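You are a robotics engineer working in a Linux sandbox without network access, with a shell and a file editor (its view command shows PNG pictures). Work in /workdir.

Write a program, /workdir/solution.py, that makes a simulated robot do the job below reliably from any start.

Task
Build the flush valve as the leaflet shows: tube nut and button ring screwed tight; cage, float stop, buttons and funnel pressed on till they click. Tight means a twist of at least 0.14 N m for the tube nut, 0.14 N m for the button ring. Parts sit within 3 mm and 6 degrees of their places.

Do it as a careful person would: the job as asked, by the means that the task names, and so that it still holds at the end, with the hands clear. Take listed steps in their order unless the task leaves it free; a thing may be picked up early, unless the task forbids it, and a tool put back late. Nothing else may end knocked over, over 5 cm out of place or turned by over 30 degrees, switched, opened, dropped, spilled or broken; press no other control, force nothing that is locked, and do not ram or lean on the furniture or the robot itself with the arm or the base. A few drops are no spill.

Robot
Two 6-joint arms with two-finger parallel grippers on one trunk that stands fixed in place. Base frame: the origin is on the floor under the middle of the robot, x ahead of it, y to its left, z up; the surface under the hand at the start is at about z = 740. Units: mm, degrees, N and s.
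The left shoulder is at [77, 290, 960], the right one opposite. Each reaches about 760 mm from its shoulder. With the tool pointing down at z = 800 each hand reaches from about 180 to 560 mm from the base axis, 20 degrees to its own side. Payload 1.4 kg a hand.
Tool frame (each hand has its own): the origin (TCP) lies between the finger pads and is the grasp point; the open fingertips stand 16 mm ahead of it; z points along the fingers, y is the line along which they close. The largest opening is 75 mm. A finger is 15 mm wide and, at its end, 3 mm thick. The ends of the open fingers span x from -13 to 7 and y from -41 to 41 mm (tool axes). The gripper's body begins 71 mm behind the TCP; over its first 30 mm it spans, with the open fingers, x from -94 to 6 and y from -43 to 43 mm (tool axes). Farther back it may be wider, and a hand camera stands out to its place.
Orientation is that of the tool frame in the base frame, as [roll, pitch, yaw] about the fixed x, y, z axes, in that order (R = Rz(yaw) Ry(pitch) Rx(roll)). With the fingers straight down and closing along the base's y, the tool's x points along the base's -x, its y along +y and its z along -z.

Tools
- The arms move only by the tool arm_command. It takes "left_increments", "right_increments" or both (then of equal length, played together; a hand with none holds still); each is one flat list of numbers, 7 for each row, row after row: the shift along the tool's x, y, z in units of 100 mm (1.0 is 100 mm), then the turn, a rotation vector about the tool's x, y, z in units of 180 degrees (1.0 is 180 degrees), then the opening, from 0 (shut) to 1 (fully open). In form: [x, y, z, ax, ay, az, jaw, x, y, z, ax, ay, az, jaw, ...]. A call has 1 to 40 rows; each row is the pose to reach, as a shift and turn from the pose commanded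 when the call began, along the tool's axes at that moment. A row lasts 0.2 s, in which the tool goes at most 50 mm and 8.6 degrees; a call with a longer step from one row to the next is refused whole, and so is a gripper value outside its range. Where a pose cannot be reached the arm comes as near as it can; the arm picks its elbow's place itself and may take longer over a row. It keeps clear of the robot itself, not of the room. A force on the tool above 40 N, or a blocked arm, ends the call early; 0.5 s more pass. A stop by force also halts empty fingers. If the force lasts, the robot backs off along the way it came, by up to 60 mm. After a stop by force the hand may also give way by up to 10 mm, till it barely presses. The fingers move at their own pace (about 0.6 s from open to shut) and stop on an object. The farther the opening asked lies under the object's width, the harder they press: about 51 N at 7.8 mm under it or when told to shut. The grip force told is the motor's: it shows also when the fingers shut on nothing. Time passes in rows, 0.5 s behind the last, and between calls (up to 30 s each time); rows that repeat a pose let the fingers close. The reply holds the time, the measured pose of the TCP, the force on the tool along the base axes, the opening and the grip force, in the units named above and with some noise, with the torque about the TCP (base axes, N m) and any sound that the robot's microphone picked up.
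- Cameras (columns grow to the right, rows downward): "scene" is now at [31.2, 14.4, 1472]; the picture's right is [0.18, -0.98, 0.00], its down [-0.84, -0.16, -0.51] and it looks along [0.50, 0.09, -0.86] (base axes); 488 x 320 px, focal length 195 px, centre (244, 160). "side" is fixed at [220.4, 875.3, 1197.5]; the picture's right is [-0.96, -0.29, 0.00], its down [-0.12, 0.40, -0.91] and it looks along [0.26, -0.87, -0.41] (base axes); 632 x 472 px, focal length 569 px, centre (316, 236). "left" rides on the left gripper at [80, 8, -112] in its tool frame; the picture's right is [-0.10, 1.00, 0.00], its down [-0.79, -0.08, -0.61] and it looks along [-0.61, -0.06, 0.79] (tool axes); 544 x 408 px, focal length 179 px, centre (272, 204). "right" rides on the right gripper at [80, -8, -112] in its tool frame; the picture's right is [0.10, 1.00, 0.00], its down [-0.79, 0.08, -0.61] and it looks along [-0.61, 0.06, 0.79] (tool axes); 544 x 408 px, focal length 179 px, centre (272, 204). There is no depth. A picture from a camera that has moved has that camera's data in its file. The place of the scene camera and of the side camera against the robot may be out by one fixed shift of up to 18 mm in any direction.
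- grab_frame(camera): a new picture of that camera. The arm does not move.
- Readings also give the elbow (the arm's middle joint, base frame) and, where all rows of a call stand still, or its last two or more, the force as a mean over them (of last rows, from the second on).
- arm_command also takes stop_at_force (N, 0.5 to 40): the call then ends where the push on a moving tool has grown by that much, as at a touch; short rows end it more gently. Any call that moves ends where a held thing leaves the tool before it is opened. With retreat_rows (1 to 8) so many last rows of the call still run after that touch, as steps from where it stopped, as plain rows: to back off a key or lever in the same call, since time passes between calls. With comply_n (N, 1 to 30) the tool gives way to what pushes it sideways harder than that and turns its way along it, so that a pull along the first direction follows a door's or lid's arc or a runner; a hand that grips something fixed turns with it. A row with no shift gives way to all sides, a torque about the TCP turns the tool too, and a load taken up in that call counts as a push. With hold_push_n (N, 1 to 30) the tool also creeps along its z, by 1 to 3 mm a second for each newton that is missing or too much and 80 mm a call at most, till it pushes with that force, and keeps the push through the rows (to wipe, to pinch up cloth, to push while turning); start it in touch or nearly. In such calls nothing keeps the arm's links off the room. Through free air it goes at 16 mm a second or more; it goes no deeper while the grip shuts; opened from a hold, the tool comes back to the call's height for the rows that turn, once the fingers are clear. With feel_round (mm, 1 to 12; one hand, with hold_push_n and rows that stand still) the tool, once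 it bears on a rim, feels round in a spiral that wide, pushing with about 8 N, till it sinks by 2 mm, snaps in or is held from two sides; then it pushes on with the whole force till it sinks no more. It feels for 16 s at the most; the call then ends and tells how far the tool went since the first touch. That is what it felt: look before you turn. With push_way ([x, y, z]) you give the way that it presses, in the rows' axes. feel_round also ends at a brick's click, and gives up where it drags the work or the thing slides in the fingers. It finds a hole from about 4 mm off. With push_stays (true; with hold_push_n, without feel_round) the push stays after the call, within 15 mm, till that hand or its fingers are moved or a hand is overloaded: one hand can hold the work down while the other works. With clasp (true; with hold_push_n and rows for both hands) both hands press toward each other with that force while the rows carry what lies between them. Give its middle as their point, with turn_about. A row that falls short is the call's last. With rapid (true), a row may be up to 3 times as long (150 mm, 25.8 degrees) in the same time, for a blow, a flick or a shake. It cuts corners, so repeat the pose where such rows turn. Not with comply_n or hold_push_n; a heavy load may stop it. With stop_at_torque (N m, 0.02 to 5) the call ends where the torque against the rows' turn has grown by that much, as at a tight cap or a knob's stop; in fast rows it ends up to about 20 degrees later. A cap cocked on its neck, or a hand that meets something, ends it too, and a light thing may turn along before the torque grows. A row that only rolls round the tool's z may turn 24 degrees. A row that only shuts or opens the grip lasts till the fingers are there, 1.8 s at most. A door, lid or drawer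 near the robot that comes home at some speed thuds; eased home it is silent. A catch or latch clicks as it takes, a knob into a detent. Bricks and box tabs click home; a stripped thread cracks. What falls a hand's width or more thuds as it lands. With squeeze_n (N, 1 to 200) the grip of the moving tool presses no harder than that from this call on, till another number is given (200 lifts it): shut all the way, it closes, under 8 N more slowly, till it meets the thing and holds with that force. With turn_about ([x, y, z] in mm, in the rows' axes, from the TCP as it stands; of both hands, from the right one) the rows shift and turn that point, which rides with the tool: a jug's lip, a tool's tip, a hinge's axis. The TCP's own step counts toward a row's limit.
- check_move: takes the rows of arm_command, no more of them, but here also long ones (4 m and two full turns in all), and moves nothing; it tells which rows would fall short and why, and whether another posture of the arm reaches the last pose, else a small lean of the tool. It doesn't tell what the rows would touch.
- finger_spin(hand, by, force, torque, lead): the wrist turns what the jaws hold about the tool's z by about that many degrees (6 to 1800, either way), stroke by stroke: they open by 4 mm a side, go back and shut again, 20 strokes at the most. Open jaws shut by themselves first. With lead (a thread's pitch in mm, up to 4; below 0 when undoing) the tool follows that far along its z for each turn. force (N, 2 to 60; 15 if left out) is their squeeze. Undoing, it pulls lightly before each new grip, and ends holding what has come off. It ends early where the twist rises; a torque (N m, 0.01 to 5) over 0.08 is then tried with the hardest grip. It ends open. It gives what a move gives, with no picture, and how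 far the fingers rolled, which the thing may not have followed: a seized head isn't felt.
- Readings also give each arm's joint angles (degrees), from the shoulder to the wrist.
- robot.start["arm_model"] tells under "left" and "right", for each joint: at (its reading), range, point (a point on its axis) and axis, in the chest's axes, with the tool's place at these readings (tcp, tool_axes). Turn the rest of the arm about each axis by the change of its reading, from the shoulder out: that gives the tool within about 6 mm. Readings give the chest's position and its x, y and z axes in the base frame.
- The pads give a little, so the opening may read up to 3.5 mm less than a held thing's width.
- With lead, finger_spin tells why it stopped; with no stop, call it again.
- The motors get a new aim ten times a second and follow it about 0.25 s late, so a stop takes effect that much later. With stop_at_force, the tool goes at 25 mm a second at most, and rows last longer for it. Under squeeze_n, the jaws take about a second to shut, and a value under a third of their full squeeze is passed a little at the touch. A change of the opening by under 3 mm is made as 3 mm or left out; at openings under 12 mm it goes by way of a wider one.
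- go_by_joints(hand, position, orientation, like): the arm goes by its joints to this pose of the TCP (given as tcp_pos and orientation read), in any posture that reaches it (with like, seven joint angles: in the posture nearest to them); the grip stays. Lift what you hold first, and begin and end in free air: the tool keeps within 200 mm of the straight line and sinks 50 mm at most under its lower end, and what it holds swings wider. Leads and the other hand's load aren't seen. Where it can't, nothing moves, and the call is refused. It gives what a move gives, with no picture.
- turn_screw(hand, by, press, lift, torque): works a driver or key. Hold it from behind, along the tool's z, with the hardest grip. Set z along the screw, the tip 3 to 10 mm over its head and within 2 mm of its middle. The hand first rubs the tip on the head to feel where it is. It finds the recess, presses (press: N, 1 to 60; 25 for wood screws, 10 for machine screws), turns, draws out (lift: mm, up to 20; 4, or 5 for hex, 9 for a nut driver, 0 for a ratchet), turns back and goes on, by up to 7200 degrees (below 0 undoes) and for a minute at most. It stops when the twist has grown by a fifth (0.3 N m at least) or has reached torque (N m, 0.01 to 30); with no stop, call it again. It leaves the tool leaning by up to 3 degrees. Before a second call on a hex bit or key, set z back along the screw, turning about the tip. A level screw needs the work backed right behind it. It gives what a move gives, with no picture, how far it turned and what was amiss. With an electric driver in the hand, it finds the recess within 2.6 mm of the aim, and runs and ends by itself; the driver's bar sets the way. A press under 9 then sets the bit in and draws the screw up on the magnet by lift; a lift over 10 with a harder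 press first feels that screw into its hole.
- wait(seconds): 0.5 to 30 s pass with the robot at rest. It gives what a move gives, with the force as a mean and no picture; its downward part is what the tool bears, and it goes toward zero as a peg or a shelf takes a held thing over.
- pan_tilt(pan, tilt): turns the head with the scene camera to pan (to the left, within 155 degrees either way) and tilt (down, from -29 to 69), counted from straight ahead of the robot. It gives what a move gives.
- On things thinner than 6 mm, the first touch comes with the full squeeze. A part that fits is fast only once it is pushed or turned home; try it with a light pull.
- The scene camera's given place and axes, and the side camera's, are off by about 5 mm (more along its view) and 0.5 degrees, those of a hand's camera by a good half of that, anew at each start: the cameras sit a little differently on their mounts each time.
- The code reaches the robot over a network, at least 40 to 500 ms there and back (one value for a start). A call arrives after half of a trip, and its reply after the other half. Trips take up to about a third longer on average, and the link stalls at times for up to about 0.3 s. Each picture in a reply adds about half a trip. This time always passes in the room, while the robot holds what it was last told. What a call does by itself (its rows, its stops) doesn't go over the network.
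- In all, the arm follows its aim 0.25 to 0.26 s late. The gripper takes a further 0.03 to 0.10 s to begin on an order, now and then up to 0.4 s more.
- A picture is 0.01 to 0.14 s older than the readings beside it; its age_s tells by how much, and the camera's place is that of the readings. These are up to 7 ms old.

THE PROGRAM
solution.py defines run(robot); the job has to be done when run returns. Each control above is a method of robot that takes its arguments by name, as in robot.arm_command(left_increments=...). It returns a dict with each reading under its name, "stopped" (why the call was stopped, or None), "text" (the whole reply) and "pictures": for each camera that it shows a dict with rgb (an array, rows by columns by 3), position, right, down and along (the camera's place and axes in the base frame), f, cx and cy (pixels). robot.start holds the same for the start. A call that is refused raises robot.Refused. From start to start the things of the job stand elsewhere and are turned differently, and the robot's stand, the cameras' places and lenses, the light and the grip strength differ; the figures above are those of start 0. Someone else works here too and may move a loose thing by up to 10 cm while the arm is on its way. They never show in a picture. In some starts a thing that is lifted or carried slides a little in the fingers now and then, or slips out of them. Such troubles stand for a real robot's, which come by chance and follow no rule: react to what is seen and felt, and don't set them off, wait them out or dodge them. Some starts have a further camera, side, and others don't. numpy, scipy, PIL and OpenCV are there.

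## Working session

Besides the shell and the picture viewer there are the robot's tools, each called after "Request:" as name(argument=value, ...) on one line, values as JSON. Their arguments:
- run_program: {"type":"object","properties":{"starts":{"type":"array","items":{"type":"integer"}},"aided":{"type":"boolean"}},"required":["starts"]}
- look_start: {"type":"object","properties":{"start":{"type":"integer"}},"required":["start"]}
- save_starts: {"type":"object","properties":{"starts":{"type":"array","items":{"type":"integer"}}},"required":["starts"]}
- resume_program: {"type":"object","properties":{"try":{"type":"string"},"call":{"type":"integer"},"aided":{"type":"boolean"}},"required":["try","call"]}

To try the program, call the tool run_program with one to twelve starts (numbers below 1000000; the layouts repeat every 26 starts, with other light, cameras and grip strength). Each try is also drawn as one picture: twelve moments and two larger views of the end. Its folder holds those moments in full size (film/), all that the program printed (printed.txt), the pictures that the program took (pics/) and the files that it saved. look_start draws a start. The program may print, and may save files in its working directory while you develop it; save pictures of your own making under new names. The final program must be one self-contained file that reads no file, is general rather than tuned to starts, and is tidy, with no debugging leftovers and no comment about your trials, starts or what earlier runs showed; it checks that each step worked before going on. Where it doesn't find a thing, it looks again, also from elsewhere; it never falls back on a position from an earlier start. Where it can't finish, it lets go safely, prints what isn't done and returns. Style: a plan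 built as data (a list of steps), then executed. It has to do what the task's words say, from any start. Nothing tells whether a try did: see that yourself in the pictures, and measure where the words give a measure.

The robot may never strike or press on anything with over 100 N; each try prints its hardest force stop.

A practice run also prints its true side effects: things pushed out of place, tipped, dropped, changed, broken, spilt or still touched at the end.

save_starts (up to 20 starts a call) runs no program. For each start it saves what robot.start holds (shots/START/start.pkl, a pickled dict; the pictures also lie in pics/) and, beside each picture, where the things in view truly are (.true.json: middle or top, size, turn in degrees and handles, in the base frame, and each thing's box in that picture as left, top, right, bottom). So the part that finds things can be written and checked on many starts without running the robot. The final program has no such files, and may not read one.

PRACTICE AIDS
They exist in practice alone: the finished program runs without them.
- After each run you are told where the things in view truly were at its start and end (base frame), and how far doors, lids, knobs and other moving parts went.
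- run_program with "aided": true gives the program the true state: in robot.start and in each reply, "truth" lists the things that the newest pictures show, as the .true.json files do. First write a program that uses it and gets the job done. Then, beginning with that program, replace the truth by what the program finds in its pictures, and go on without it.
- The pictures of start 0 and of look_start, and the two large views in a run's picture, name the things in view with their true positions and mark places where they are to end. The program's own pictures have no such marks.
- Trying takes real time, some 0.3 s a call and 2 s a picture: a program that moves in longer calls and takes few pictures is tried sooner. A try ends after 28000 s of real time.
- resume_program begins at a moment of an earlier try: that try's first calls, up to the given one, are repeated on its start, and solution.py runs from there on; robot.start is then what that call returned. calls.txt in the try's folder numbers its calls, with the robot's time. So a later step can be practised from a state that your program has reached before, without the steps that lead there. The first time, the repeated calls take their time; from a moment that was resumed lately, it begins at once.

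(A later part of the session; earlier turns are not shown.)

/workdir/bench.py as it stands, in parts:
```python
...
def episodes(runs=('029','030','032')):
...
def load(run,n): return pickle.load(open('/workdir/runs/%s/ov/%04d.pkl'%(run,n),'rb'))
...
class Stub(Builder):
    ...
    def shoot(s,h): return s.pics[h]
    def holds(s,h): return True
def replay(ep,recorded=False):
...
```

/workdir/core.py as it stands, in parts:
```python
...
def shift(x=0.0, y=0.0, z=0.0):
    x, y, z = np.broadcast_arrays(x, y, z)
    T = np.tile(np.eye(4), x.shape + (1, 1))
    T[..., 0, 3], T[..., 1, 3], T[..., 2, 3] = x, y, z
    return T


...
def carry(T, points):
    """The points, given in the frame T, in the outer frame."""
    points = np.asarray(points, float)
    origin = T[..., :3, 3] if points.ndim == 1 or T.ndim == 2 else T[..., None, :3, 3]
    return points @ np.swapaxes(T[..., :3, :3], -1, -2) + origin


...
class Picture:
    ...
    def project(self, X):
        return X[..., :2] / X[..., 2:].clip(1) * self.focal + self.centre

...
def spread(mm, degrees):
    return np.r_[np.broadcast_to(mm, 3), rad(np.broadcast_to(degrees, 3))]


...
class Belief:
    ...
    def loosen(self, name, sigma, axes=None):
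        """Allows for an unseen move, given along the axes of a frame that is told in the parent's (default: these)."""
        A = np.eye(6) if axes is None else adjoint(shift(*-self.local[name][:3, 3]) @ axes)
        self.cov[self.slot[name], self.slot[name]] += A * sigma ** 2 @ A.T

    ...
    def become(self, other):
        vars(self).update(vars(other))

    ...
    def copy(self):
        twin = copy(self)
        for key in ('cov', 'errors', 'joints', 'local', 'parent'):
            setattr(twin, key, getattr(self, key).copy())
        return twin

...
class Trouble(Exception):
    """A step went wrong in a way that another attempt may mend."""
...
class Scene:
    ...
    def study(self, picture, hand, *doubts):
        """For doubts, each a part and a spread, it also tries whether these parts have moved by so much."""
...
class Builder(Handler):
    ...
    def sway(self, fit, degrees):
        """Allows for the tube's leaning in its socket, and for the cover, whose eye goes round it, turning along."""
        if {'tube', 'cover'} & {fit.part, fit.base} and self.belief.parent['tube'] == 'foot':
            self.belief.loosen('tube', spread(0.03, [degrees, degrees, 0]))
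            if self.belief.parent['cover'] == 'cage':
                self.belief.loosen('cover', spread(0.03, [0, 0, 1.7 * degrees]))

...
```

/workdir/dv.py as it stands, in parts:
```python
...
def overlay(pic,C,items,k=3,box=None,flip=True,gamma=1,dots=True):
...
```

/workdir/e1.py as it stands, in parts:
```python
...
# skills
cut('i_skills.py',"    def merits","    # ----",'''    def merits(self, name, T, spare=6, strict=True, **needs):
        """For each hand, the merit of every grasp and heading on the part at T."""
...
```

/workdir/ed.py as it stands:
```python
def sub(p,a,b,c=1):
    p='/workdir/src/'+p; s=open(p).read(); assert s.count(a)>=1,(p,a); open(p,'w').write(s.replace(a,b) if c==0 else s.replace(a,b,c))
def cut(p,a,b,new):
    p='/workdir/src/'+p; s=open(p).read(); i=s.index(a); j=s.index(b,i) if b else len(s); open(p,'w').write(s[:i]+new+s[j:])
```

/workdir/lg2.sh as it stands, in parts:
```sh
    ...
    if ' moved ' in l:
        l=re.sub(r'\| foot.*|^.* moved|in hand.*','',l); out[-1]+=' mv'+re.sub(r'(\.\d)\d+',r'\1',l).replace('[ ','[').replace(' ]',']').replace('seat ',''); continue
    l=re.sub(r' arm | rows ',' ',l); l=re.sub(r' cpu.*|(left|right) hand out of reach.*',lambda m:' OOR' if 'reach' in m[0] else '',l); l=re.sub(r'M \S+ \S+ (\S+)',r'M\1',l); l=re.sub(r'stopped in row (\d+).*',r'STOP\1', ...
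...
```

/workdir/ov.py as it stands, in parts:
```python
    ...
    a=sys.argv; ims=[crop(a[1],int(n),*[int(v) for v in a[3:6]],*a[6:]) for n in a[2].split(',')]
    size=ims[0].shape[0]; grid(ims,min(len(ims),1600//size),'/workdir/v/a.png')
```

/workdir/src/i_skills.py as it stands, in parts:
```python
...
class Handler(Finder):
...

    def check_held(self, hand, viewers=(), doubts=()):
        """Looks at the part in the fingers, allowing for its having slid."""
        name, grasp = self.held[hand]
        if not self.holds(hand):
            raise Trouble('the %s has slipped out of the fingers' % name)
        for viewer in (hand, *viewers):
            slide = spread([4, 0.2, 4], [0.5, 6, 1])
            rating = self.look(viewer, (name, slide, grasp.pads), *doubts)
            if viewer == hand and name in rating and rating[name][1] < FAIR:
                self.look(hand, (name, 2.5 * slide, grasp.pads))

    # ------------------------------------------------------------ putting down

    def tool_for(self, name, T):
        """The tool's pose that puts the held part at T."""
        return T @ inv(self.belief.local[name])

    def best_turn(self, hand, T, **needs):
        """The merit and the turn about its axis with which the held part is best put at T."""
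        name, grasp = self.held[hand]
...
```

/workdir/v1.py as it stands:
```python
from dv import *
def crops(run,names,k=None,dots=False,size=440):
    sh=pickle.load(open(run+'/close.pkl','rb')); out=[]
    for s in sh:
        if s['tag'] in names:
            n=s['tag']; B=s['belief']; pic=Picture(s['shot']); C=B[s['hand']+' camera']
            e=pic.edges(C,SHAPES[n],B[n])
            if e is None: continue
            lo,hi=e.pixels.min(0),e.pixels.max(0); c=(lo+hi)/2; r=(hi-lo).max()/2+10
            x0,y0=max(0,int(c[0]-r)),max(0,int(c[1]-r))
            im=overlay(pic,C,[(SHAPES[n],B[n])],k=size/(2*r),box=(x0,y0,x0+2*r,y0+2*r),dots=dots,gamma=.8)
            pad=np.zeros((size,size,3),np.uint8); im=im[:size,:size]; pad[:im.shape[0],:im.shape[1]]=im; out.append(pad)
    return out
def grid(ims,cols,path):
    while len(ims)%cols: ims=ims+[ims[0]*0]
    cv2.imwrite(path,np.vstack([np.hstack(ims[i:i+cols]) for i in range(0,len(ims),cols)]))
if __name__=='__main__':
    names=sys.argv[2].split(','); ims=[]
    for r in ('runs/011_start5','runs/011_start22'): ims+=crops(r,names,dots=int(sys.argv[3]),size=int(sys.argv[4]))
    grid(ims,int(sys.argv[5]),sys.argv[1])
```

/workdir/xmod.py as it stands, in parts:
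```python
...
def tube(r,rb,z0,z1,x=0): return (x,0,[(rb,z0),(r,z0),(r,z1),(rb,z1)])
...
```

```bash
cd /workdir && python3 bench.py new funnel 29/57,29/58,29/61,30/62,32/75 | cut -c1-400; python3 bench.py new large_button,small_button 29/57,32/70,32/73,29/61,32/90 | cut -c1-400
```

```text
funnel       n  33 xy [1.7 3.3 9. ] z [0.3 0.8 0.9] bad 42.4% 29/57:2/8 29/58:3/4 29/61:3/8 30/62:4/9 32/75:2/4
029_start57 1051[0.3 0.1 1. ] 1055[ 0.8 -0.6  0.8] 1059[ 0.7 -0.7  0.8] 1063[ 2.3  0.5 -0.2] 1067[-0.5  0.3  0.5] 1072[-0.3 -0.3  0.7] 1076[-0.2  0.5  0.1] 1080[-2.  -0.9  0.4]
029_start58 1219[-2.3 -8.8 -0.2] 1224[-1.9 -8.4 -0.2] 1229[-1.7 -8.9 -0.1] 1234[-0.5 -1.7 -0.4]
029_start61 1099[ 1.5  0.3 -0.6] 1103[ 1.6  0.1 -0.2] 1107[ 1.4 -0.3 -0.3] 1111[-3.  -1.2 -0.6] 1115[-1.4 -1.2 -0.7] 1119[-2.  -1.7 -0.8] 1123[-2.2 -1.8 -0.3] 1127[-1.4  0.3  0.2]
030_start62 1283[-0.3  0.   0.9] 1287[ 0.5 -0.7 -0. ] 1290[ 0.  -0.3 -0.4] 1293[-1.6  1.7 -0. ] 1296[-3.3  0.7 -0.1] 1299[-3.2  0.9 -0.4] 1304[-2.3  0.5 -0.2] 1308[-0.2  1.2 -0.4] 1311[0.7 0.4 0.1]
032_start75 1143[1.2 1.9 0.4] 1147[0.8 1.9 0.2] 1151[0.7 1.7 0.3] 1155[-1.3 -0.2 -0.1]
cpu 34
large button n  25 xy [ 0.5  1.7 10. ] z [ 0.4  4.1 13.1] bad 16.0% 29/57:2/5 32/70:2/4
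029_start57 1005[ 7.3  8.7 13.1] 1009[ 6.1  7.3 13.2] 1013[-0.4  0.8  1.3] 1017[-0.1 -0.3  0.8] 1021[0.2 0.2 0.8]
029_start61 1035[0.2 0.3 0. ] 1039[ 0.1 -0.3  0.3] 1043[-0.4 -0.6  0.4] 1047[-0.  -0.2  0.3] 1051[ 0.2 -0.3  0.5] 1055[-0.1 -0.5  0.2] 1060[-0.2 -1.  -0.6] 1064[-0.5 -0.8 -0.2]
032_start70 1161[-1.   0.8 -4.2] 1165[-0.6  0.8 -4. ] 1169[-1.2  1.4 -0.2] 1173[-1.1  0.9  0.8]
032_start73 1113[ 0.4  0.6 -0.1] 1117[0.3 0.  0.2] 1121[ 0.1 -0.  -0.2] 1125[ 0.8 -0.   0.2]
032_start90 1111[-0.3  0.4  0.7] 1115[-0.5 -0.   0.5] 1119[0.3 0.2 0.3] 1123[-0.5  0.   0.3]
small button n  28 xy [0.8 2.3 3.4] z [0.4 2.4 3.2] bad 21.4% 29/61:1/2 32/73:3/4 32/90:2/16
029_start57 926[-0.3 -0.3  0.1] 930[-0.  -0.   0.8] 934[-0.7 -0.6  0.1] 939[-0.1  0.3  0.2]
029_start61 992[ 1.2  2.9 -1.6] 997[-1.  -1.3 -1.1]
032_start70 1120[-1.  -0.8 -0. ] 1125[-0.7 -0.4  0. ]
032_start73 1032[-1.3  0.6 -3.1] 1036[-1.7  1.  -3.6] 1040[-2.9  3.5 -3.1] 1044[-1.2 -0.3 -0.2]
032_start90 997[-1.  -2.  -0.3] 1002[-1.9 -1.4 -0.8] 1007[ 0.1  0.7 -2.1] 1012[-0.8 -1.7  0.3] 1017[-0.1  0.3  0.2] 1022[-0.7  0.3 -0.4] 1027[-0.8 -0.5  0.3] 1031[-0.2  0.2  0.1] 1036[-0.3 -0.5  0.4] 1041[-0.7 -0.1  0.6] 1046[-0.1 -0.5  0.5] 1051[-0.3  0.2  0.3] 1056[ 0.1 -0.4  0.6] 1061[ 0.1  0.3 -0.4] 1066[-0.7  0.   0.6] 1071[-1.  -0.3  0.1]
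cpu 53
```

```bash
cd /workdir && python3 - <<'E'
from ed import *
cut('i_skills.py','    def check_held(','    # ------------------------------------------------------------ putting down','''    def check_held(self, hand, viewers=(), doubts=()):
        """Looks at the part in the fingers; it is taken to have slid if the pictures together speak for that."""
        (name, grasp), belief = self.held[hand], self.belief
        if not self.holds(hand):
            raise Trouble('the %s has slipped out of the fingers' % name)
        pictures = [(self.shoot(viewer), viewer) for viewer in (hand, *viewers)]
        before, best, outcome = belief.copy(), -1, None
        for slide, enough in ((0, 0.65), (1, FAIR + 0.1), (2.5, 0)):
            belief.become(before.copy())
            belief.loosen(name, slide * spread([4, 0.2, 4], [0.5, 6, 1]), grasp.pads)
            ratings = [self.study(*picture, *doubts) for picture in pictures]
            shares = [rating[name][1] for rating in ratings if name in rating] or [1.0 - bool(slide)]
            if np.mean(shares) > max(best + 0.12, FAIR if slide else -1):
                best, worst, outcome = np.mean(shares), min(shares), belief.copy()
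            if best > enough and worst > FAIR:
                break
        belief.become(outcome)

''')
E
python3 -c "import dv"; time python3 bench.py new large_button,small_button,button_ring,ring_float,cage
```

```text
large button n 106 xy [0.6 1.2 2.6] z [0.4 1.  1.4] bad 5.7% 30/65:6/7
small button n 146 xy [0.8 1.6 2. ] z [0.5 2.1 2.9] bad 6.8% 29/55:1/2 32/73:4/4 32/90:5/16
button ring  n  60 xy [0.6 1.2 1.8] z [0.5 1.  1.3] bad 3.3% 30/65:2/4
ring float   n  67 xy [0.6 1.1 1.2] z [0.3 0.7 0.9] bad 0.0% 
cage         n 127 xy [0.7 1.5 2. ] z [ 0.3  0.8 20.8] bad 7.9% 30/62:1/7 32/70:9/9
cpu 477
real	4m1.991s
user	7m55.092s
sys	0m2.184s
```

```bash
cd /workdir
python3 bench.py new cage 32/70 | cut -c1-400; python3 bench.py new large_button,button_ring 30/65 | cut -c1-400; python3 bench.py new small_button 32/73,29/55| cut -c1-400; python3 bench.py rec cage 32/70 | cut -c1-400
```

```text
cage         n   9 xy [1.7 2.2 2.6] z [20.8 21.1 21.4] bad 100.0% 32/70:9/9
032_start70 690[-0.3 -2.  21.5] 695[ 0.1 -1.3 20.9] 700[-0.1 -1.7 20.7] 704[-0.6 -1.5 20.8] 708[-0.1 -2.  20.6] 712[-1.2 -2.5 20.8] 716[-0.9 -1.9 20.7] 720[-1.  -1.4 21. ] 724[-1.  -1.4 20.5]
cpu 16
large button n   7 xy [2.6 3.2 3.2] z [0.5 1.2 1.3] bad 85.7% 30/65:6/7
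030_start65 1306[-2.   2.5  0.7] 1310[-1.1  2.4  1. ] 1314[-2.1  2.5  0.4] 1318[-1.5  2.1  1.4] 1323[-1.1  2.4  0.5] 1328[-1.7  1.2 -0. ] 1332[-0.3  0.9 -0. ]
button ring  n   4 xy [1.9 2.2 2.3] z [0.6 1.1 1.2] bad 50.0% 30/65:2/4
030_start65 980[-1.9 -0.7  0.6] 984[-2.  -1.1  1.2] 988[-1.5 -0.8  0.7] 992[ 0.3 -1.3  0.3]
cpu 11
small button n   6 xy [1.6 2.3 2.5] z [3.4 4.5 5.2] bad 83.3% 29/55:1/2 32/73:4/4
029_start55 1083[-1.3  0.3 -0.2] 1087[ 0.6  1.5 -5.4]
032_start73 1032[-1.3  0.6 -3.1] 1036[-1.7  1.  -3.6] 1040[-1.9  1.7 -3.5] 1044[-1.4  0.2 -3.3]
cpu 5
cage         n   9 xy [0.7 1.7 1.9] z [ 0.9 21.  21.3] bad 44.4% 32/70:4/9
032_start70 690[-0.3 -2.  21.5] 695[ 0.2 -1.3 20.9] 700[-0.1 -1.7 20.7] 704[ 0.5 -0.7  7.5] 708[ 0.2 -0.4 -0.2] 712[-0.4  0.1  0.7] 716[-0.5 -0.4  0.4] 720[-0.5 -0.   0.9] 724[-0.5 -0.2  0.7]
cpu 0
```

```bash
cd /workdir && awk '/> mount cage/{f=1} /> press .* cage/{exit} f' runs/032_start70/log.txt | grep -E "look|moved|> (pick|put_down|bring_on)" | sed -E 's/\| foot.*//; s/cpu.*//; s/T\([^)]*\) moved//' | awk '{$1="";print}' | tail -42 | cut -c1-130
```

```text
 look r #687 foot:67 tube:81 nuut:76 seal:82 riat:61 cage:32 siat:92 flop:82 laon:91
 cage [ 0.1 -0.3 0.2] seat off [ 1.63 0.08 83.79] tilt [-0.2 -0.1] in hand [16.3 -0.5 85.3]
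 look r #688 foot:71 tube:81 nuut:76 seal:85 riat:59 cage:33 siat:91 flop:84 laon:86
 cage [-0. 0. -0.] seat off [ 1.63 0.07 83.77] tilt [-0.2 -0. ] in hand [16.3 -0.5 85.3]
 look l #690 foot:85 nuut:51 seal:97 pion:77 riat:73 flop:92
 cage [ 0. -0. -0.] seat off [ 1.63 0.07 83.76] tilt [-0.2 -0. ] in hand [16.3 -0.5 85.3]
 look r #692 foot:70 tube:79 nuut:85 seal:83 riat:61 cage:33 siat:94 flop:93 laon:87
 cage [ 0.7 -0.5 0.2] seat off [ 0.16 2.02 74.21] tilt [-0.1 -0.2] in hand [16.3 -0.5 85.3]
 look r #693 foot:70 tube:80 nuut:81 seal:80 riat:60 cage:31 siat:90 flop:92 laon:92
 cage [ 0. -0. -0.] seat off [ 0.18 2.02 74.19] tilt [-0.1 -0.2] in hand [16.3 -0.5 85.4]
 look l #695 foot:83 nuut:51 seal:94 pion:82 riat:52 flop:92
 cage [ 0.1 0.1 -0. ] seat off [ 0.18 1.99 74.16] tilt [-0.1 -0.2] in hand [16.3 -0.5 85.4]
 look r #697 foot:71 tube:80 nuut:92 seal:86 riat:74 cage:33 siat:96 flop:89 laon:91
 cage [ 0.1 -0.4 -0. ] seat off [-0.64 2.01 68.03] tilt [ 0.1 -0.2] in hand [16.3 -0.5 85.4]
 look r #698 foot:72 tube:78 nuut:90 seal:88 riat:73 cage:33 siat:95 flop:87 laon:86
 cage [ 0. -0. 0.1] seat off [-0.65 1.99 67.98] tilt [ 0.1 -0.2] in hand [16.3 -0.5 85.4]
 look l #700 foot:85 seal:95 pion:86 riat:54 cage:0 flop:90
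 cage [ 0. 0.1 -0. ] seat off [-0.65 1.95 67.96] tilt [ 0.1 -0.3] in hand [16.3 -0.5 85.4]
 look r #702 foot:75 tube:82 nuut:78 seal:84 riat:12 cage:35 siat:92 flop:91 laon:102
 cage [-1. -1.6 -0.1] seat off [ 0.9 -0.88 50.1 ] tilt [-1.1 1.2] in hand [18.2 -0.6 85.3]
 look l #704 foot:80 seal:95 pion:78 riat:13 cage:35 flop:88
 cage [ 2.2 1. -13.3] seat off [ 0.29 1.28 36.82] tilt [-1.1 0. ] in hand [18.5 -1.8 98.6]
 look r #706 foot:80 tube:83 nuut:81 seal:0 cage:61 siat:87 flop:87 laon:0
 cage [-5.1 -3.6 -6.4] seat off [ 2.03 -4.97 31.39] tilt [-2. 2.6] in hand [ 25.7 -1.4 103.8]
 look l #708 foot:79 seal:84 pion:86 riat:47 cage:47 flop:91
 cage [ 2. 4.4 -1.2] seat off [-1.87 -2.45 30.17] tilt [-0.5 1.9] in hand [ 21.5 -0.2 105.9]
 look r #710 foot:81 tube:86 nuut:85 cage:62 siat:95 flop:71
 cage [ 0.2 -0. 0.2] seat off [ 0.16 0.13 23.29] tilt [ 0.1 -0.1] in hand [ 21.7 -0.3 106. ]
 look l #712 foot:83 seal:92 riat:55 cage:76 flop:90
 cage [1.9 3.6 0.8] seat off [-3.1 2.43 24.09] tilt [ 2.9 -2.3] in hand [ 17.7 0.5 106.1]
 look r #714 foot:78 tube:82 nuut:86 pion:68 cage:81 flop:71
 cage [ 0.6 -1.2 -0.3] seat off [ 1.5 1.83 10.57] tilt [-0.2 0.2] in hand [ 17.9 -0. 106.6]
 look l #716 foot:81 seal:83 pion:44 riat:56 cage:73 flop:93
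 cage [-0.1 0.1 0.1] seat off [ 1.4 1.78 10.65] tilt [-0.2 0.2] in hand [ 17.9 0.1 106.6]
 look r #718 foot:76 tube:84 nuut:84 pion:80 cage:82 flop:80
 cage [ 0.1 -0.3 -0.1] seat off [ 0.65 -0.02 10.1 ] tilt [-0.2 0.1] in hand [ 17.9 -0.1 106.7]
 look l #720 foot:81 pion:39 riat:42 cage:73 flop:90
 cage [-0. 0.1 0.1] seat off [ 0.6 -0.02 10.18] tilt [-0.1 0.1] in hand [ 17.8 -0. 106.7]
 look r #722 foot:71 tube:85 nuut:81 pion:78 cage:81 flop:68
 cage [-0.2 -0.5 -0.4] seat off [-0.2 0.25 1.41] tilt [-0.4 0.2] in hand [ 18.2 -0.3 107. ]
 look l #724 foot:81 pion:48 riat:43 cage:77 flop:93
 cage [-0.1 -0.2 0.6] seat off [-0. 0.12 1.97] tilt [-0.4 0.1] in hand [ 18.2 -0.4 106.6]
```

```bash
cd /workdir && awk '/> mount cage/{f=1} /> press .* cage/{exit} f' runs/032_start70/log.txt | grep -E "look|moved|> (pick|put_down|bring_on)|arm .*squeeze" | sed -E 's/\| foot.*//; s/cpu.*//; s/T\([^)]*\) moved//; s/ (foot|tube|nuut|seal|riat|siat|flop|laon|pion|coer|smon|fuel|bung):[0-9]+//g' | awk '{$1="";print}' | head -n -42 | tail -32 | cut -c1-130
```

```text
 cage [-0.1 -0. -0. ]
 look l #646 cage:68
 cage [-0. 0. 0.]
 look l #648 cage:69
 cage [-0. 0. -0.]
 look l #651 cage:67
 cage [ 0. -0. 0.]
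 #652 arm l rows 1 {'squeeze_n': 35} 537.4 168.6 774.3 F 2 0 0 M -0.01 -0.04 -0.01 jaw 56.9 30.3
 look l #655 cage:66
 cage [-0.7 -0. -0.5] in hand [82.9 0.6 18.4]
 > put_down left T(440,-150,740;yaw 0 tilt 0)
 look l #660 cage:56
 cage [ 0.2 -0.9 2.8] in hand [82.7 0.4 18.2]
 #664 arm l rows 1 {'squeeze_n': 200} 453.6 -116.1 831.4 F -0 0 -0 M 0.02 0.01 0.02 jaw 66.7 0.1
 look l #667 cage:53
 cage [ 0.2 -2.9 0.1]
 > pick right cage G(h82 l10) -15.00
 #669 arm r rows 1 {'squeeze_n': 200} 237.9 -435.1 1005.0 F 1 -1 1 M -0.04 -0.04 0.01 jaw 69.8 0.0
 look r #672 cage:81
 cage [-0. -0.1 -0. ]
 look r #675 cage:82
 cage [-0. 0. -0.]
 look r #677 cage:80
 cage [-0. -0. -0.]
 #678 arm r rows 1 {'squeeze_n': 35} 457.4 -119.1 827.5 F 1 0 0 M -0.07 0.02 -0.01 jaw 56.9 31.5
 look r #680 cage:42
 cage [-1.2 -1.1 0.1] in hand [16. -0.5 85.5]
 > bring_on right cage
 look r #683 cage:38
 cage [-1.4 1.7 0.6] seat off [-0.52 -2.16 95.44] tilt [-0.7 -0.3] in hand [16.3 -0.5 85.3]
 look l #685
 cage [-0.1 -0.2 0. ] seat off [-0.52 -2.16 95.44] tilt [-0.7 -0.3] in hand [16.3 -0.5 85.3]
```

```bash
cd /workdir && cat > t48.py <<'E'
"""true slides in the fingers: true middle less believed middle, corrected by the error just before the pick"""
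from bench import *
np.set_printoptions(precision=0,suppress=True,linewidth=200)
for run in sorted(os.listdir('runs')):
    if run[:3] not in sys.argv[1:]: continue
    cur=None; out=[]
    for f in sorted(glob.glob('/workdir/runs/%s/ov/*.pkl'%run)):
        n=int(f[-8:-4]); d=load(run,n); B=d['before']; h=d['hand']
        held=[k for k in SHAPES if B.parent.get(k)==h]
        if not held or held[0] not in d['truth']:
            continue
        k=held[0]; t=np.array(d['truth'][k]['centre']); mid=SHAPES[k].middle
        if cur is None or cur[0]!=(k,h) or n-cur[3]>25:
            cur=[(k,h),B.local[k].copy(),None,n,0]
        e=t-carry(B[h]@cur[1],mid); cur[3]=n
        if abs(e[2]-cur[4])>4 and norm(e)<60: out.append('%s#%d%s'%(k,n,e)); cur[4]=e[2]
    print(run,' '.join(out))
E
python3 t48.py 029 032 | cut -c1-600
```

```text
029_start52 cage#684[-6.  9. -5.] cage#687[-5. -6.  9.] cage#706[-15.   3. -28.]
029_start53 
029_start54 small button#1002[ 4.  3. -4.] small button#1022[ 5. -0. -0.]
029_start55 cage#640[  8. -24.  -9.] float stop#757[ 11. -13.   4.]
029_start57 
029_start58 small button#1022[ 4. -4. -6.]
029_start61 
032_start56 cage#629[-10.   2. -26.]
032_start70 foot#71[ 13.  17. -23.] cage#680[ 13.  34. -21.] funnel#1223[17. 30. -4.]
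032_start72 cage#613[-20.   6. -13.] small button#1118[ 8. -3.  4.]
032_start73 cage#642[ 30. -21. -16.] funnel#1170[15. 12. 13.] funnel#1174[8. 6. 2.]
032_start75 seal#485[-7.  3. -6.]
032_start89 cage#586[  6. -23. -12.]
032_start90 large button#1110[-7.  7.  4.]
```

```bash
cd /workdir && grep -n "#6[6-9] \|#7[0-9] " runs/032_start70/log.txt | sed -E 's/ (tube|nuut|seal|riat|siat|flop|laon|pion|coer|smon|fuel|bung|cage):[0-9]+//g' | cut -c1-150; python3 - <<'E'
from bench import *
for run,ns,k in (('032_start70',(66,67,68,69,70,71,72,73,74,75,76,77,78,79,80),'foot'),('032_start70',(675,677,680,683),'cage')):
  for n in ns:
    try: d=load(run,n)
    except Exception: continue
    t=d['truth'].get(k); B=d['after']; print(n,t and (t['centre'],t['tilt']),carry(B[k],SHAPES[k].middle).round(),B.local[k][:3,3].round(1))
E
grep -E "#(678|679|681|682) " runs/032_start70/log.txt | cut -c1-200
```

```text
188: 125.9     #66 arm r rows 1 {'squeeze_n': 35} 442.4 -110.0 796.9 F -2 -1 0 M 0.09 -0.04 -0.01 jaw 9.4 31.1  
189: 127.4     #67 arm r rows 4  441.8 -111.9 823.8 F -1 -0 -3 M 0.01 -0.09 -0.01 jaw 9.4 31.8  
190: 127.4   look r #69 foot:80 cpu 0.3
195: 132.4     #70 arm r rows 15  334.7 -28.5 819.3 F 1 -0 -1 M -0.07 -0.01 0.03 jaw 9.4 30.8  
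196: 132.4   look r #71 foot:32 cpu 0.8
198: 132.4   look r #72 foot:33 cpu 0.7
200: 135.6     #73 arm r rows 3  334.0 -27.1 818.4 F 1 -0 8 M 0.09 -0.11 0.04 jaw 9.4 30.9  
201: 137.8     #74 arm r rows 8  333.6 -26.9 817.8 F 6 2 16 M -0.05 -0.02 0.06 jaw 9.4 31.7  
202: 139.1     #75 arm r rows 3  333.6 -27.5 818.8 F 4 3 3 M -0.16 0.10 0.08 jaw 9.4 31.1  
203: 141.1     #76 arm r rows 1 {'squeeze_n': 200} 334.1 -28.5 819.2 F -0 -0 -0 M -0.02 -0.02 0.04 jaw 18.3 0.0  
204: 142.5     #77 arm r rows 4  331.2 -26.0 844.1 F 1 1 -1 M 0.01 -0.03 0.05 jaw 18.3 0.1  
205: 142.5   look r #78 foot:53 cpu 0.7
221: 145.1     #79 arm r rows 2  331.0 -26.1 858.7 F -0 -0 -1 M 0.01 -0.04 0.03 jaw 18.3 0.0  
69 ([450.0, -111.0, 816.0], 1) [ 437. -134.  816.] [ 0.7 -0.1 54.5]
71 ([339.0, -38.0, 790.0], 0) [329. -55. 811.] [ 0.7 -0.1 54.5]
72 ([339.0, -38.0, 790.0], 0) [329. -55. 811.] [ 0.7 -0.1 54.5]
78 ([339.0, -38.0, 790.0], 0) [331. -54. 790.] [330.3 -45.5 739.8]
675 ([456.0, -120.0, 790.0], 0) [ 443. -155.  790.] [ 443.  -155.3  739.9]
677 ([456.0, -120.0, 790.0], 0) [ 443. -155.  790.] [ 443.  -155.3  739.8]
680 ([455.0, -120.0, 799.0], 0) [ 441. -155.  820.] [16.  -0.5 85.5]
683 ([330.0, -33.0, 880.0], 1) [324. -59. 901.] [16.3 -0.5 85.3]
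 863.0     #678 arm r rows 1 {'squeeze_n': 35} 457.4 -119.1 827.5 F 1 0 0 M -0.07 0.02 -0.01 jaw 56.9 31.5  
 865.0     #679 arm r rows 4  456.4 -118.6 858.1 F -0 -0 -1 M -0.02 -0.04 0.03 jaw 56.6 31.5  
 869.9     #681 arm r rows 16  331.1 -33.7 940.2 F 2 1 0 M -0.01 0.02 -0.02 jaw 56.6 31.6  
 875.9     #682 arm l rows 14  246.9 110.3 781.1 F 0 1 1 M 0.03 -0.01 0.00 jaw 66.7 0.1  
```

```bash
cd /workdir && python3 - <<'E'
from ed import *
cut('i_skills.py','        before, best, outcome = belief.copy(), -1, None','    # ------------------------------------------------------------ putting down','''        before, best, outcome = belief.copy(), -1, None
        for sunk, doubt, enough in ((0, 0, 0.65), (0, 1, 0.5), (0, 2.5, 0.5), (11, 1, 0.5), (21, 1, 0)):
            belief.become(before.copy())
            belief.local[name] = shift(*-sunk * belief[hand][2, :3] * [1, 0, 1]) @ belief.local[name]
            belief.loosen(name, doubt * spread([4, 0.2, 4], [0.5, 6, 1]), grasp.pads)
            ratings = [self.study(*picture, *doubts) for picture in pictures]
            shares = [rating[name][1] for rating in ratings if name in rating] or [1.0 - bool(doubt)]
            if np.mean(shares) > max(best + 0.12, FAIR + 0.1 if doubt else -1):
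                best, worst, outcome = np.mean(shares), min(shares), belief.copy()
            if best > enough and worst > FAIR:
                break
        belief.become(outcome)

''')
E
python3 -c "import dv"; python3 bench.py new cage 32/70 | cut -c1-400; cat > bv.py <<'E'
"""bench replay with overlays: bv.py part run/ep [size] [radius]"""
import bench
from bench import *
from v1 import grid
part=sys.argv[1].replace('_',' '); ep=[e for e in episodes() if e[2]==part and e[0][1:3]+'/'+e[0][-2:]==sys.argv[2]][0]
ep=ep[:3]+(ep[3][:int(sys.argv[4]) if len(sys.argv)>4 else 8],); ims=[]; r=int(sys.argv[3]) if len(sys.argv)>3 else 45
old=Stub.check_held; olds=Stub.study
def st(s,p,h,*d):
    R=olds(s,p,h,*d); print('   ',h[0],' '.join('%s%s:%d'%(k[:2],k[-2:],100*q) for k,(e,q) in R.items()),s.belief.local[part][:3,3].round(1)); return R
def ch(s,hand,viewers,doubts):
    print('check'); old(s,hand,viewers,doubts); B=s.belief
    for h in (hand,*viewers):
        pic=s.pics[h]; C=B[h+' camera']; c=pic.project(carry(inv(C)@B[part],[0,0,4])); x0,y0=[int(np.clip(c[i]-r,0,max(0,pic.extent[i]-2*r))) for i in (0,1)]
        im=overlay(pic,C,[(SHAPES[k],B[k]) for k in SHAPES if k in B],k=400/(2*r),box=(x0,y0,x0+2*r,y0+2*r),gamma=.8); pad=np.zeros((400,400,3),np.uint8); im=im[:400,:400]; pad[:im.shape[0],:im.shape[1]]=im; ims.append(pad)
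Stub.check_held=ch; Stub.study=st
print([(n,e.round(1).tolist()) for n,e in replay(ep)]); grid(ims[:8],4,'/workdir/v/a.png')
E
python3 bv.py small_button 29/55
```

```text
cage         n   9 xy [0.6 0.7 0.7] z [0.3 0.7 0.8] bad 0.0% 
032_start70 690[ 0.4 -0.6  0.6] 695[ 0.7 -0.  -0. ] 700[ 0.5 -0.4 -0.2] 704[0.  0.3 0.3] 708[ 0.6  0.2 -0. ] 712[-0.1 -0.   0.5] 716[-0.4 -0.4  0.3] 720[-0.4  0.   0.9] 724[-0.5 -0.2  0.7]
cpu 6
check
    l tube:86 nuut:93 coer:54 bung:82 smon:68 fuel:76 [-8.7  0.  23. ]
    r tube:54 cage:51 coer:73 bung:71 smon:74 [-8.9  0.  23.7]
check
    l tube:86 nuut:90 coer:65 bung:83 smon:71 fuel:77 [-8.8  0.  23.6]
    r tube:56 cage:50 coer:72 bung:76 smon:75 [-8.3  0.1 23.5]
check
    l tube:83 nuut:94 coer:61 bung:77 smon:69 fuel:95 [-8.3  0.1 23.2]
    r tube:57 cage:49 coer:71 bung:78 smon:29 [-8.4  0.1 23.3]
    l tube:83 nuut:94 coer:61 bung:76 smon:78 fuel:94 [-8.7  0.1 25.9]
    r tube:57 cage:50 coer:72 bung:78 smon:44 [-7.9  0.1 25.7]
    l tube:83 nuut:94 coer:61 bung:76 smon:89 fuel:95 [-8.1 -0.  29.4]
    r tube:57 cage:49 coer:72 bung:78 [-8.1 -0.  29.4]
[(1083, [-1.3, 0.3, -0.2]), (1087, [0.6, 1.5, -5.4])]
```

View /workdir/v/a.png

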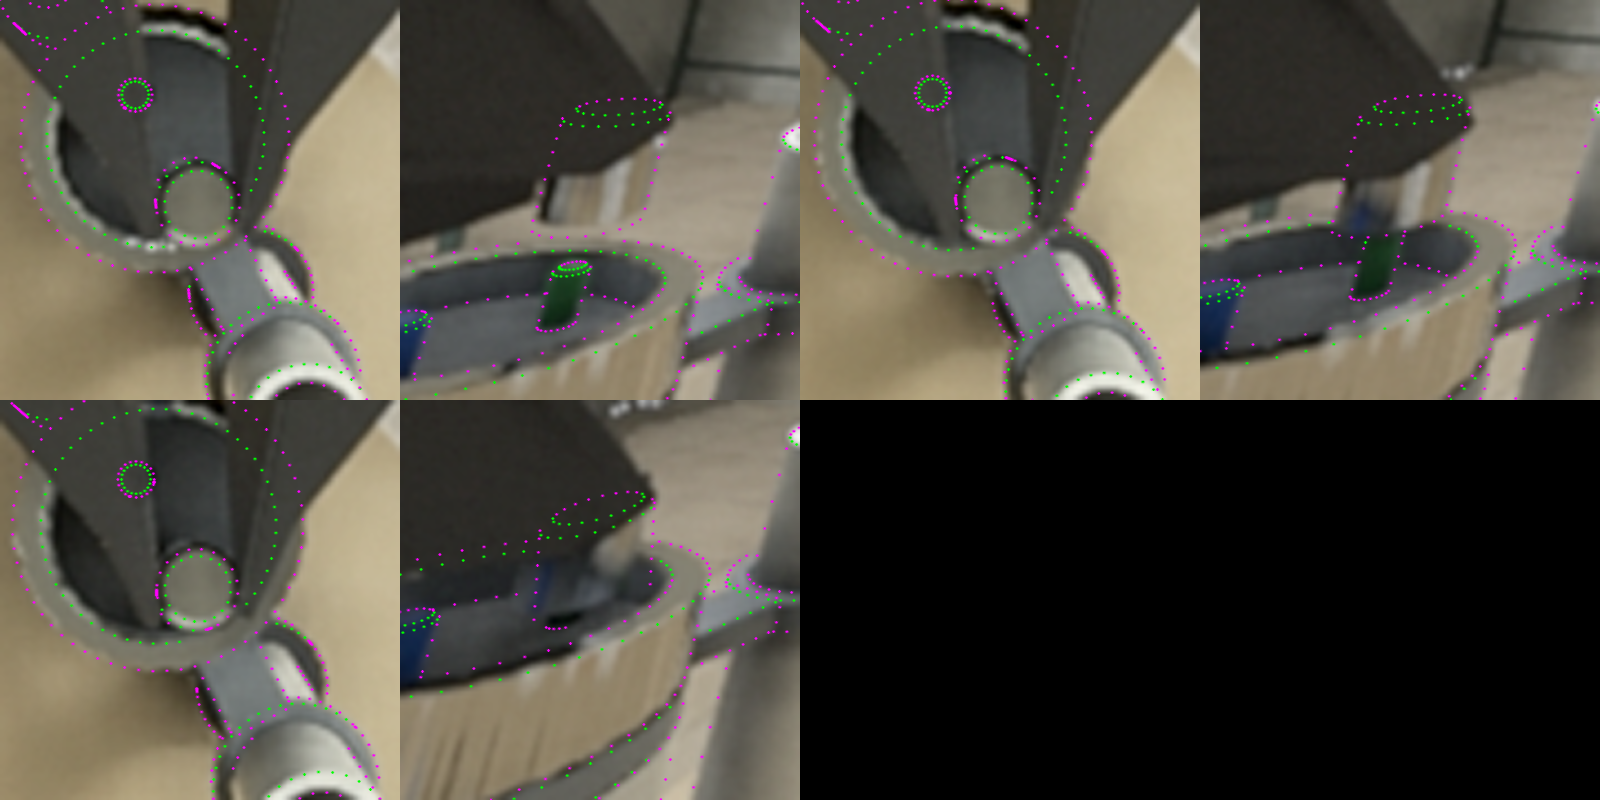

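```bash
cd /workdir && python3 - <<'E'
from ed import *
cut('i_skills.py','        before, best, outcome = belief.copy(), -1, None','    # ------------------------------------------------------------ putting down','''        before, best, outcome = belief.copy(), None, None
        for sunk, doubt, enough in ((0, 0, 0.65), (0, 1, 0.5), (0, 2.5, 0.5), (11, 1, 0.5), (21, 1, 0)):
            belief.become(before.copy())
            belief.local[name] = shift(*-sunk * belief[hand][2, :3] * [1, 0, 1]) @ belief.local[name]
            belief.loosen(name, doubt * spread([4, 0.2, 4], [0.5, 6, 1]), grasp.pads)
            ratings = [self.study(*picture, *doubts) for picture in pictures]
            shares = {k: rating[name][1] for k, rating in enumerate(ratings) if name in rating}
            if outcome is None or (best.keys() <= shares.keys() and min(shares.values()) > FAIR + 0.1
                                   and np.mean([shares[k] - best[k] for k in best]) > 0.12):
                best, outcome = shares, belief.copy()
            if not best or (np.mean([*best.values()]) > enough and min(best.values()) > FAIR):
                break
        belief.become(outcome)

''')
E
python3 -c "import dv"; python3 bv.py small_button 32/73 45 10
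```

```text
check
    r tube:91 nuut:94 coer:52 bung:104 smon:76 [-5.8  0.1 23.6]
    l tube:45 cage:82 coer:42 bung:16 smon:91 [-5.6 -0.  23.3]
check
    r foot:77 tube:85 nuut:76 coer:61 bung:70 smon:76 [-5.5 -0.  23.2]
    l tube:43 cage:87 coer:42 bung:16 smon:61 [-5.6 -0.1 23.3]
check
    r foot:57 tube:74 nuut:81 coer:69 bung:94 smon:74 [-5.6 -0.  23.2]
    l tube:40 cage:92 coer:46 bung:0 smon:60 [-5.5 -0.  23.2]
check
    r tube:83 nuut:84 coer:63 bung:106 smon:74 [-5.6 -0.  23.3]
    l tube:31 cage:90 coer:46 bung:0 smon:58 [-5.5 -0.  23.3]
check
    r tube:82 nuut:78 coer:65 bung:90 smon:69 [-5.6  0.  23.3]
    l tube:47 cage:92 coer:44 bung:0 smon:77 [-5.6 -0.  23.4]
[(1032, [-1.3, 0.6, -3.1]), (1036, [-1.7, 1.0, -3.6]), (1040, [-1.9, 1.7, -3.5]), (1044, [-1.4, 0.2, -3.3])]
```

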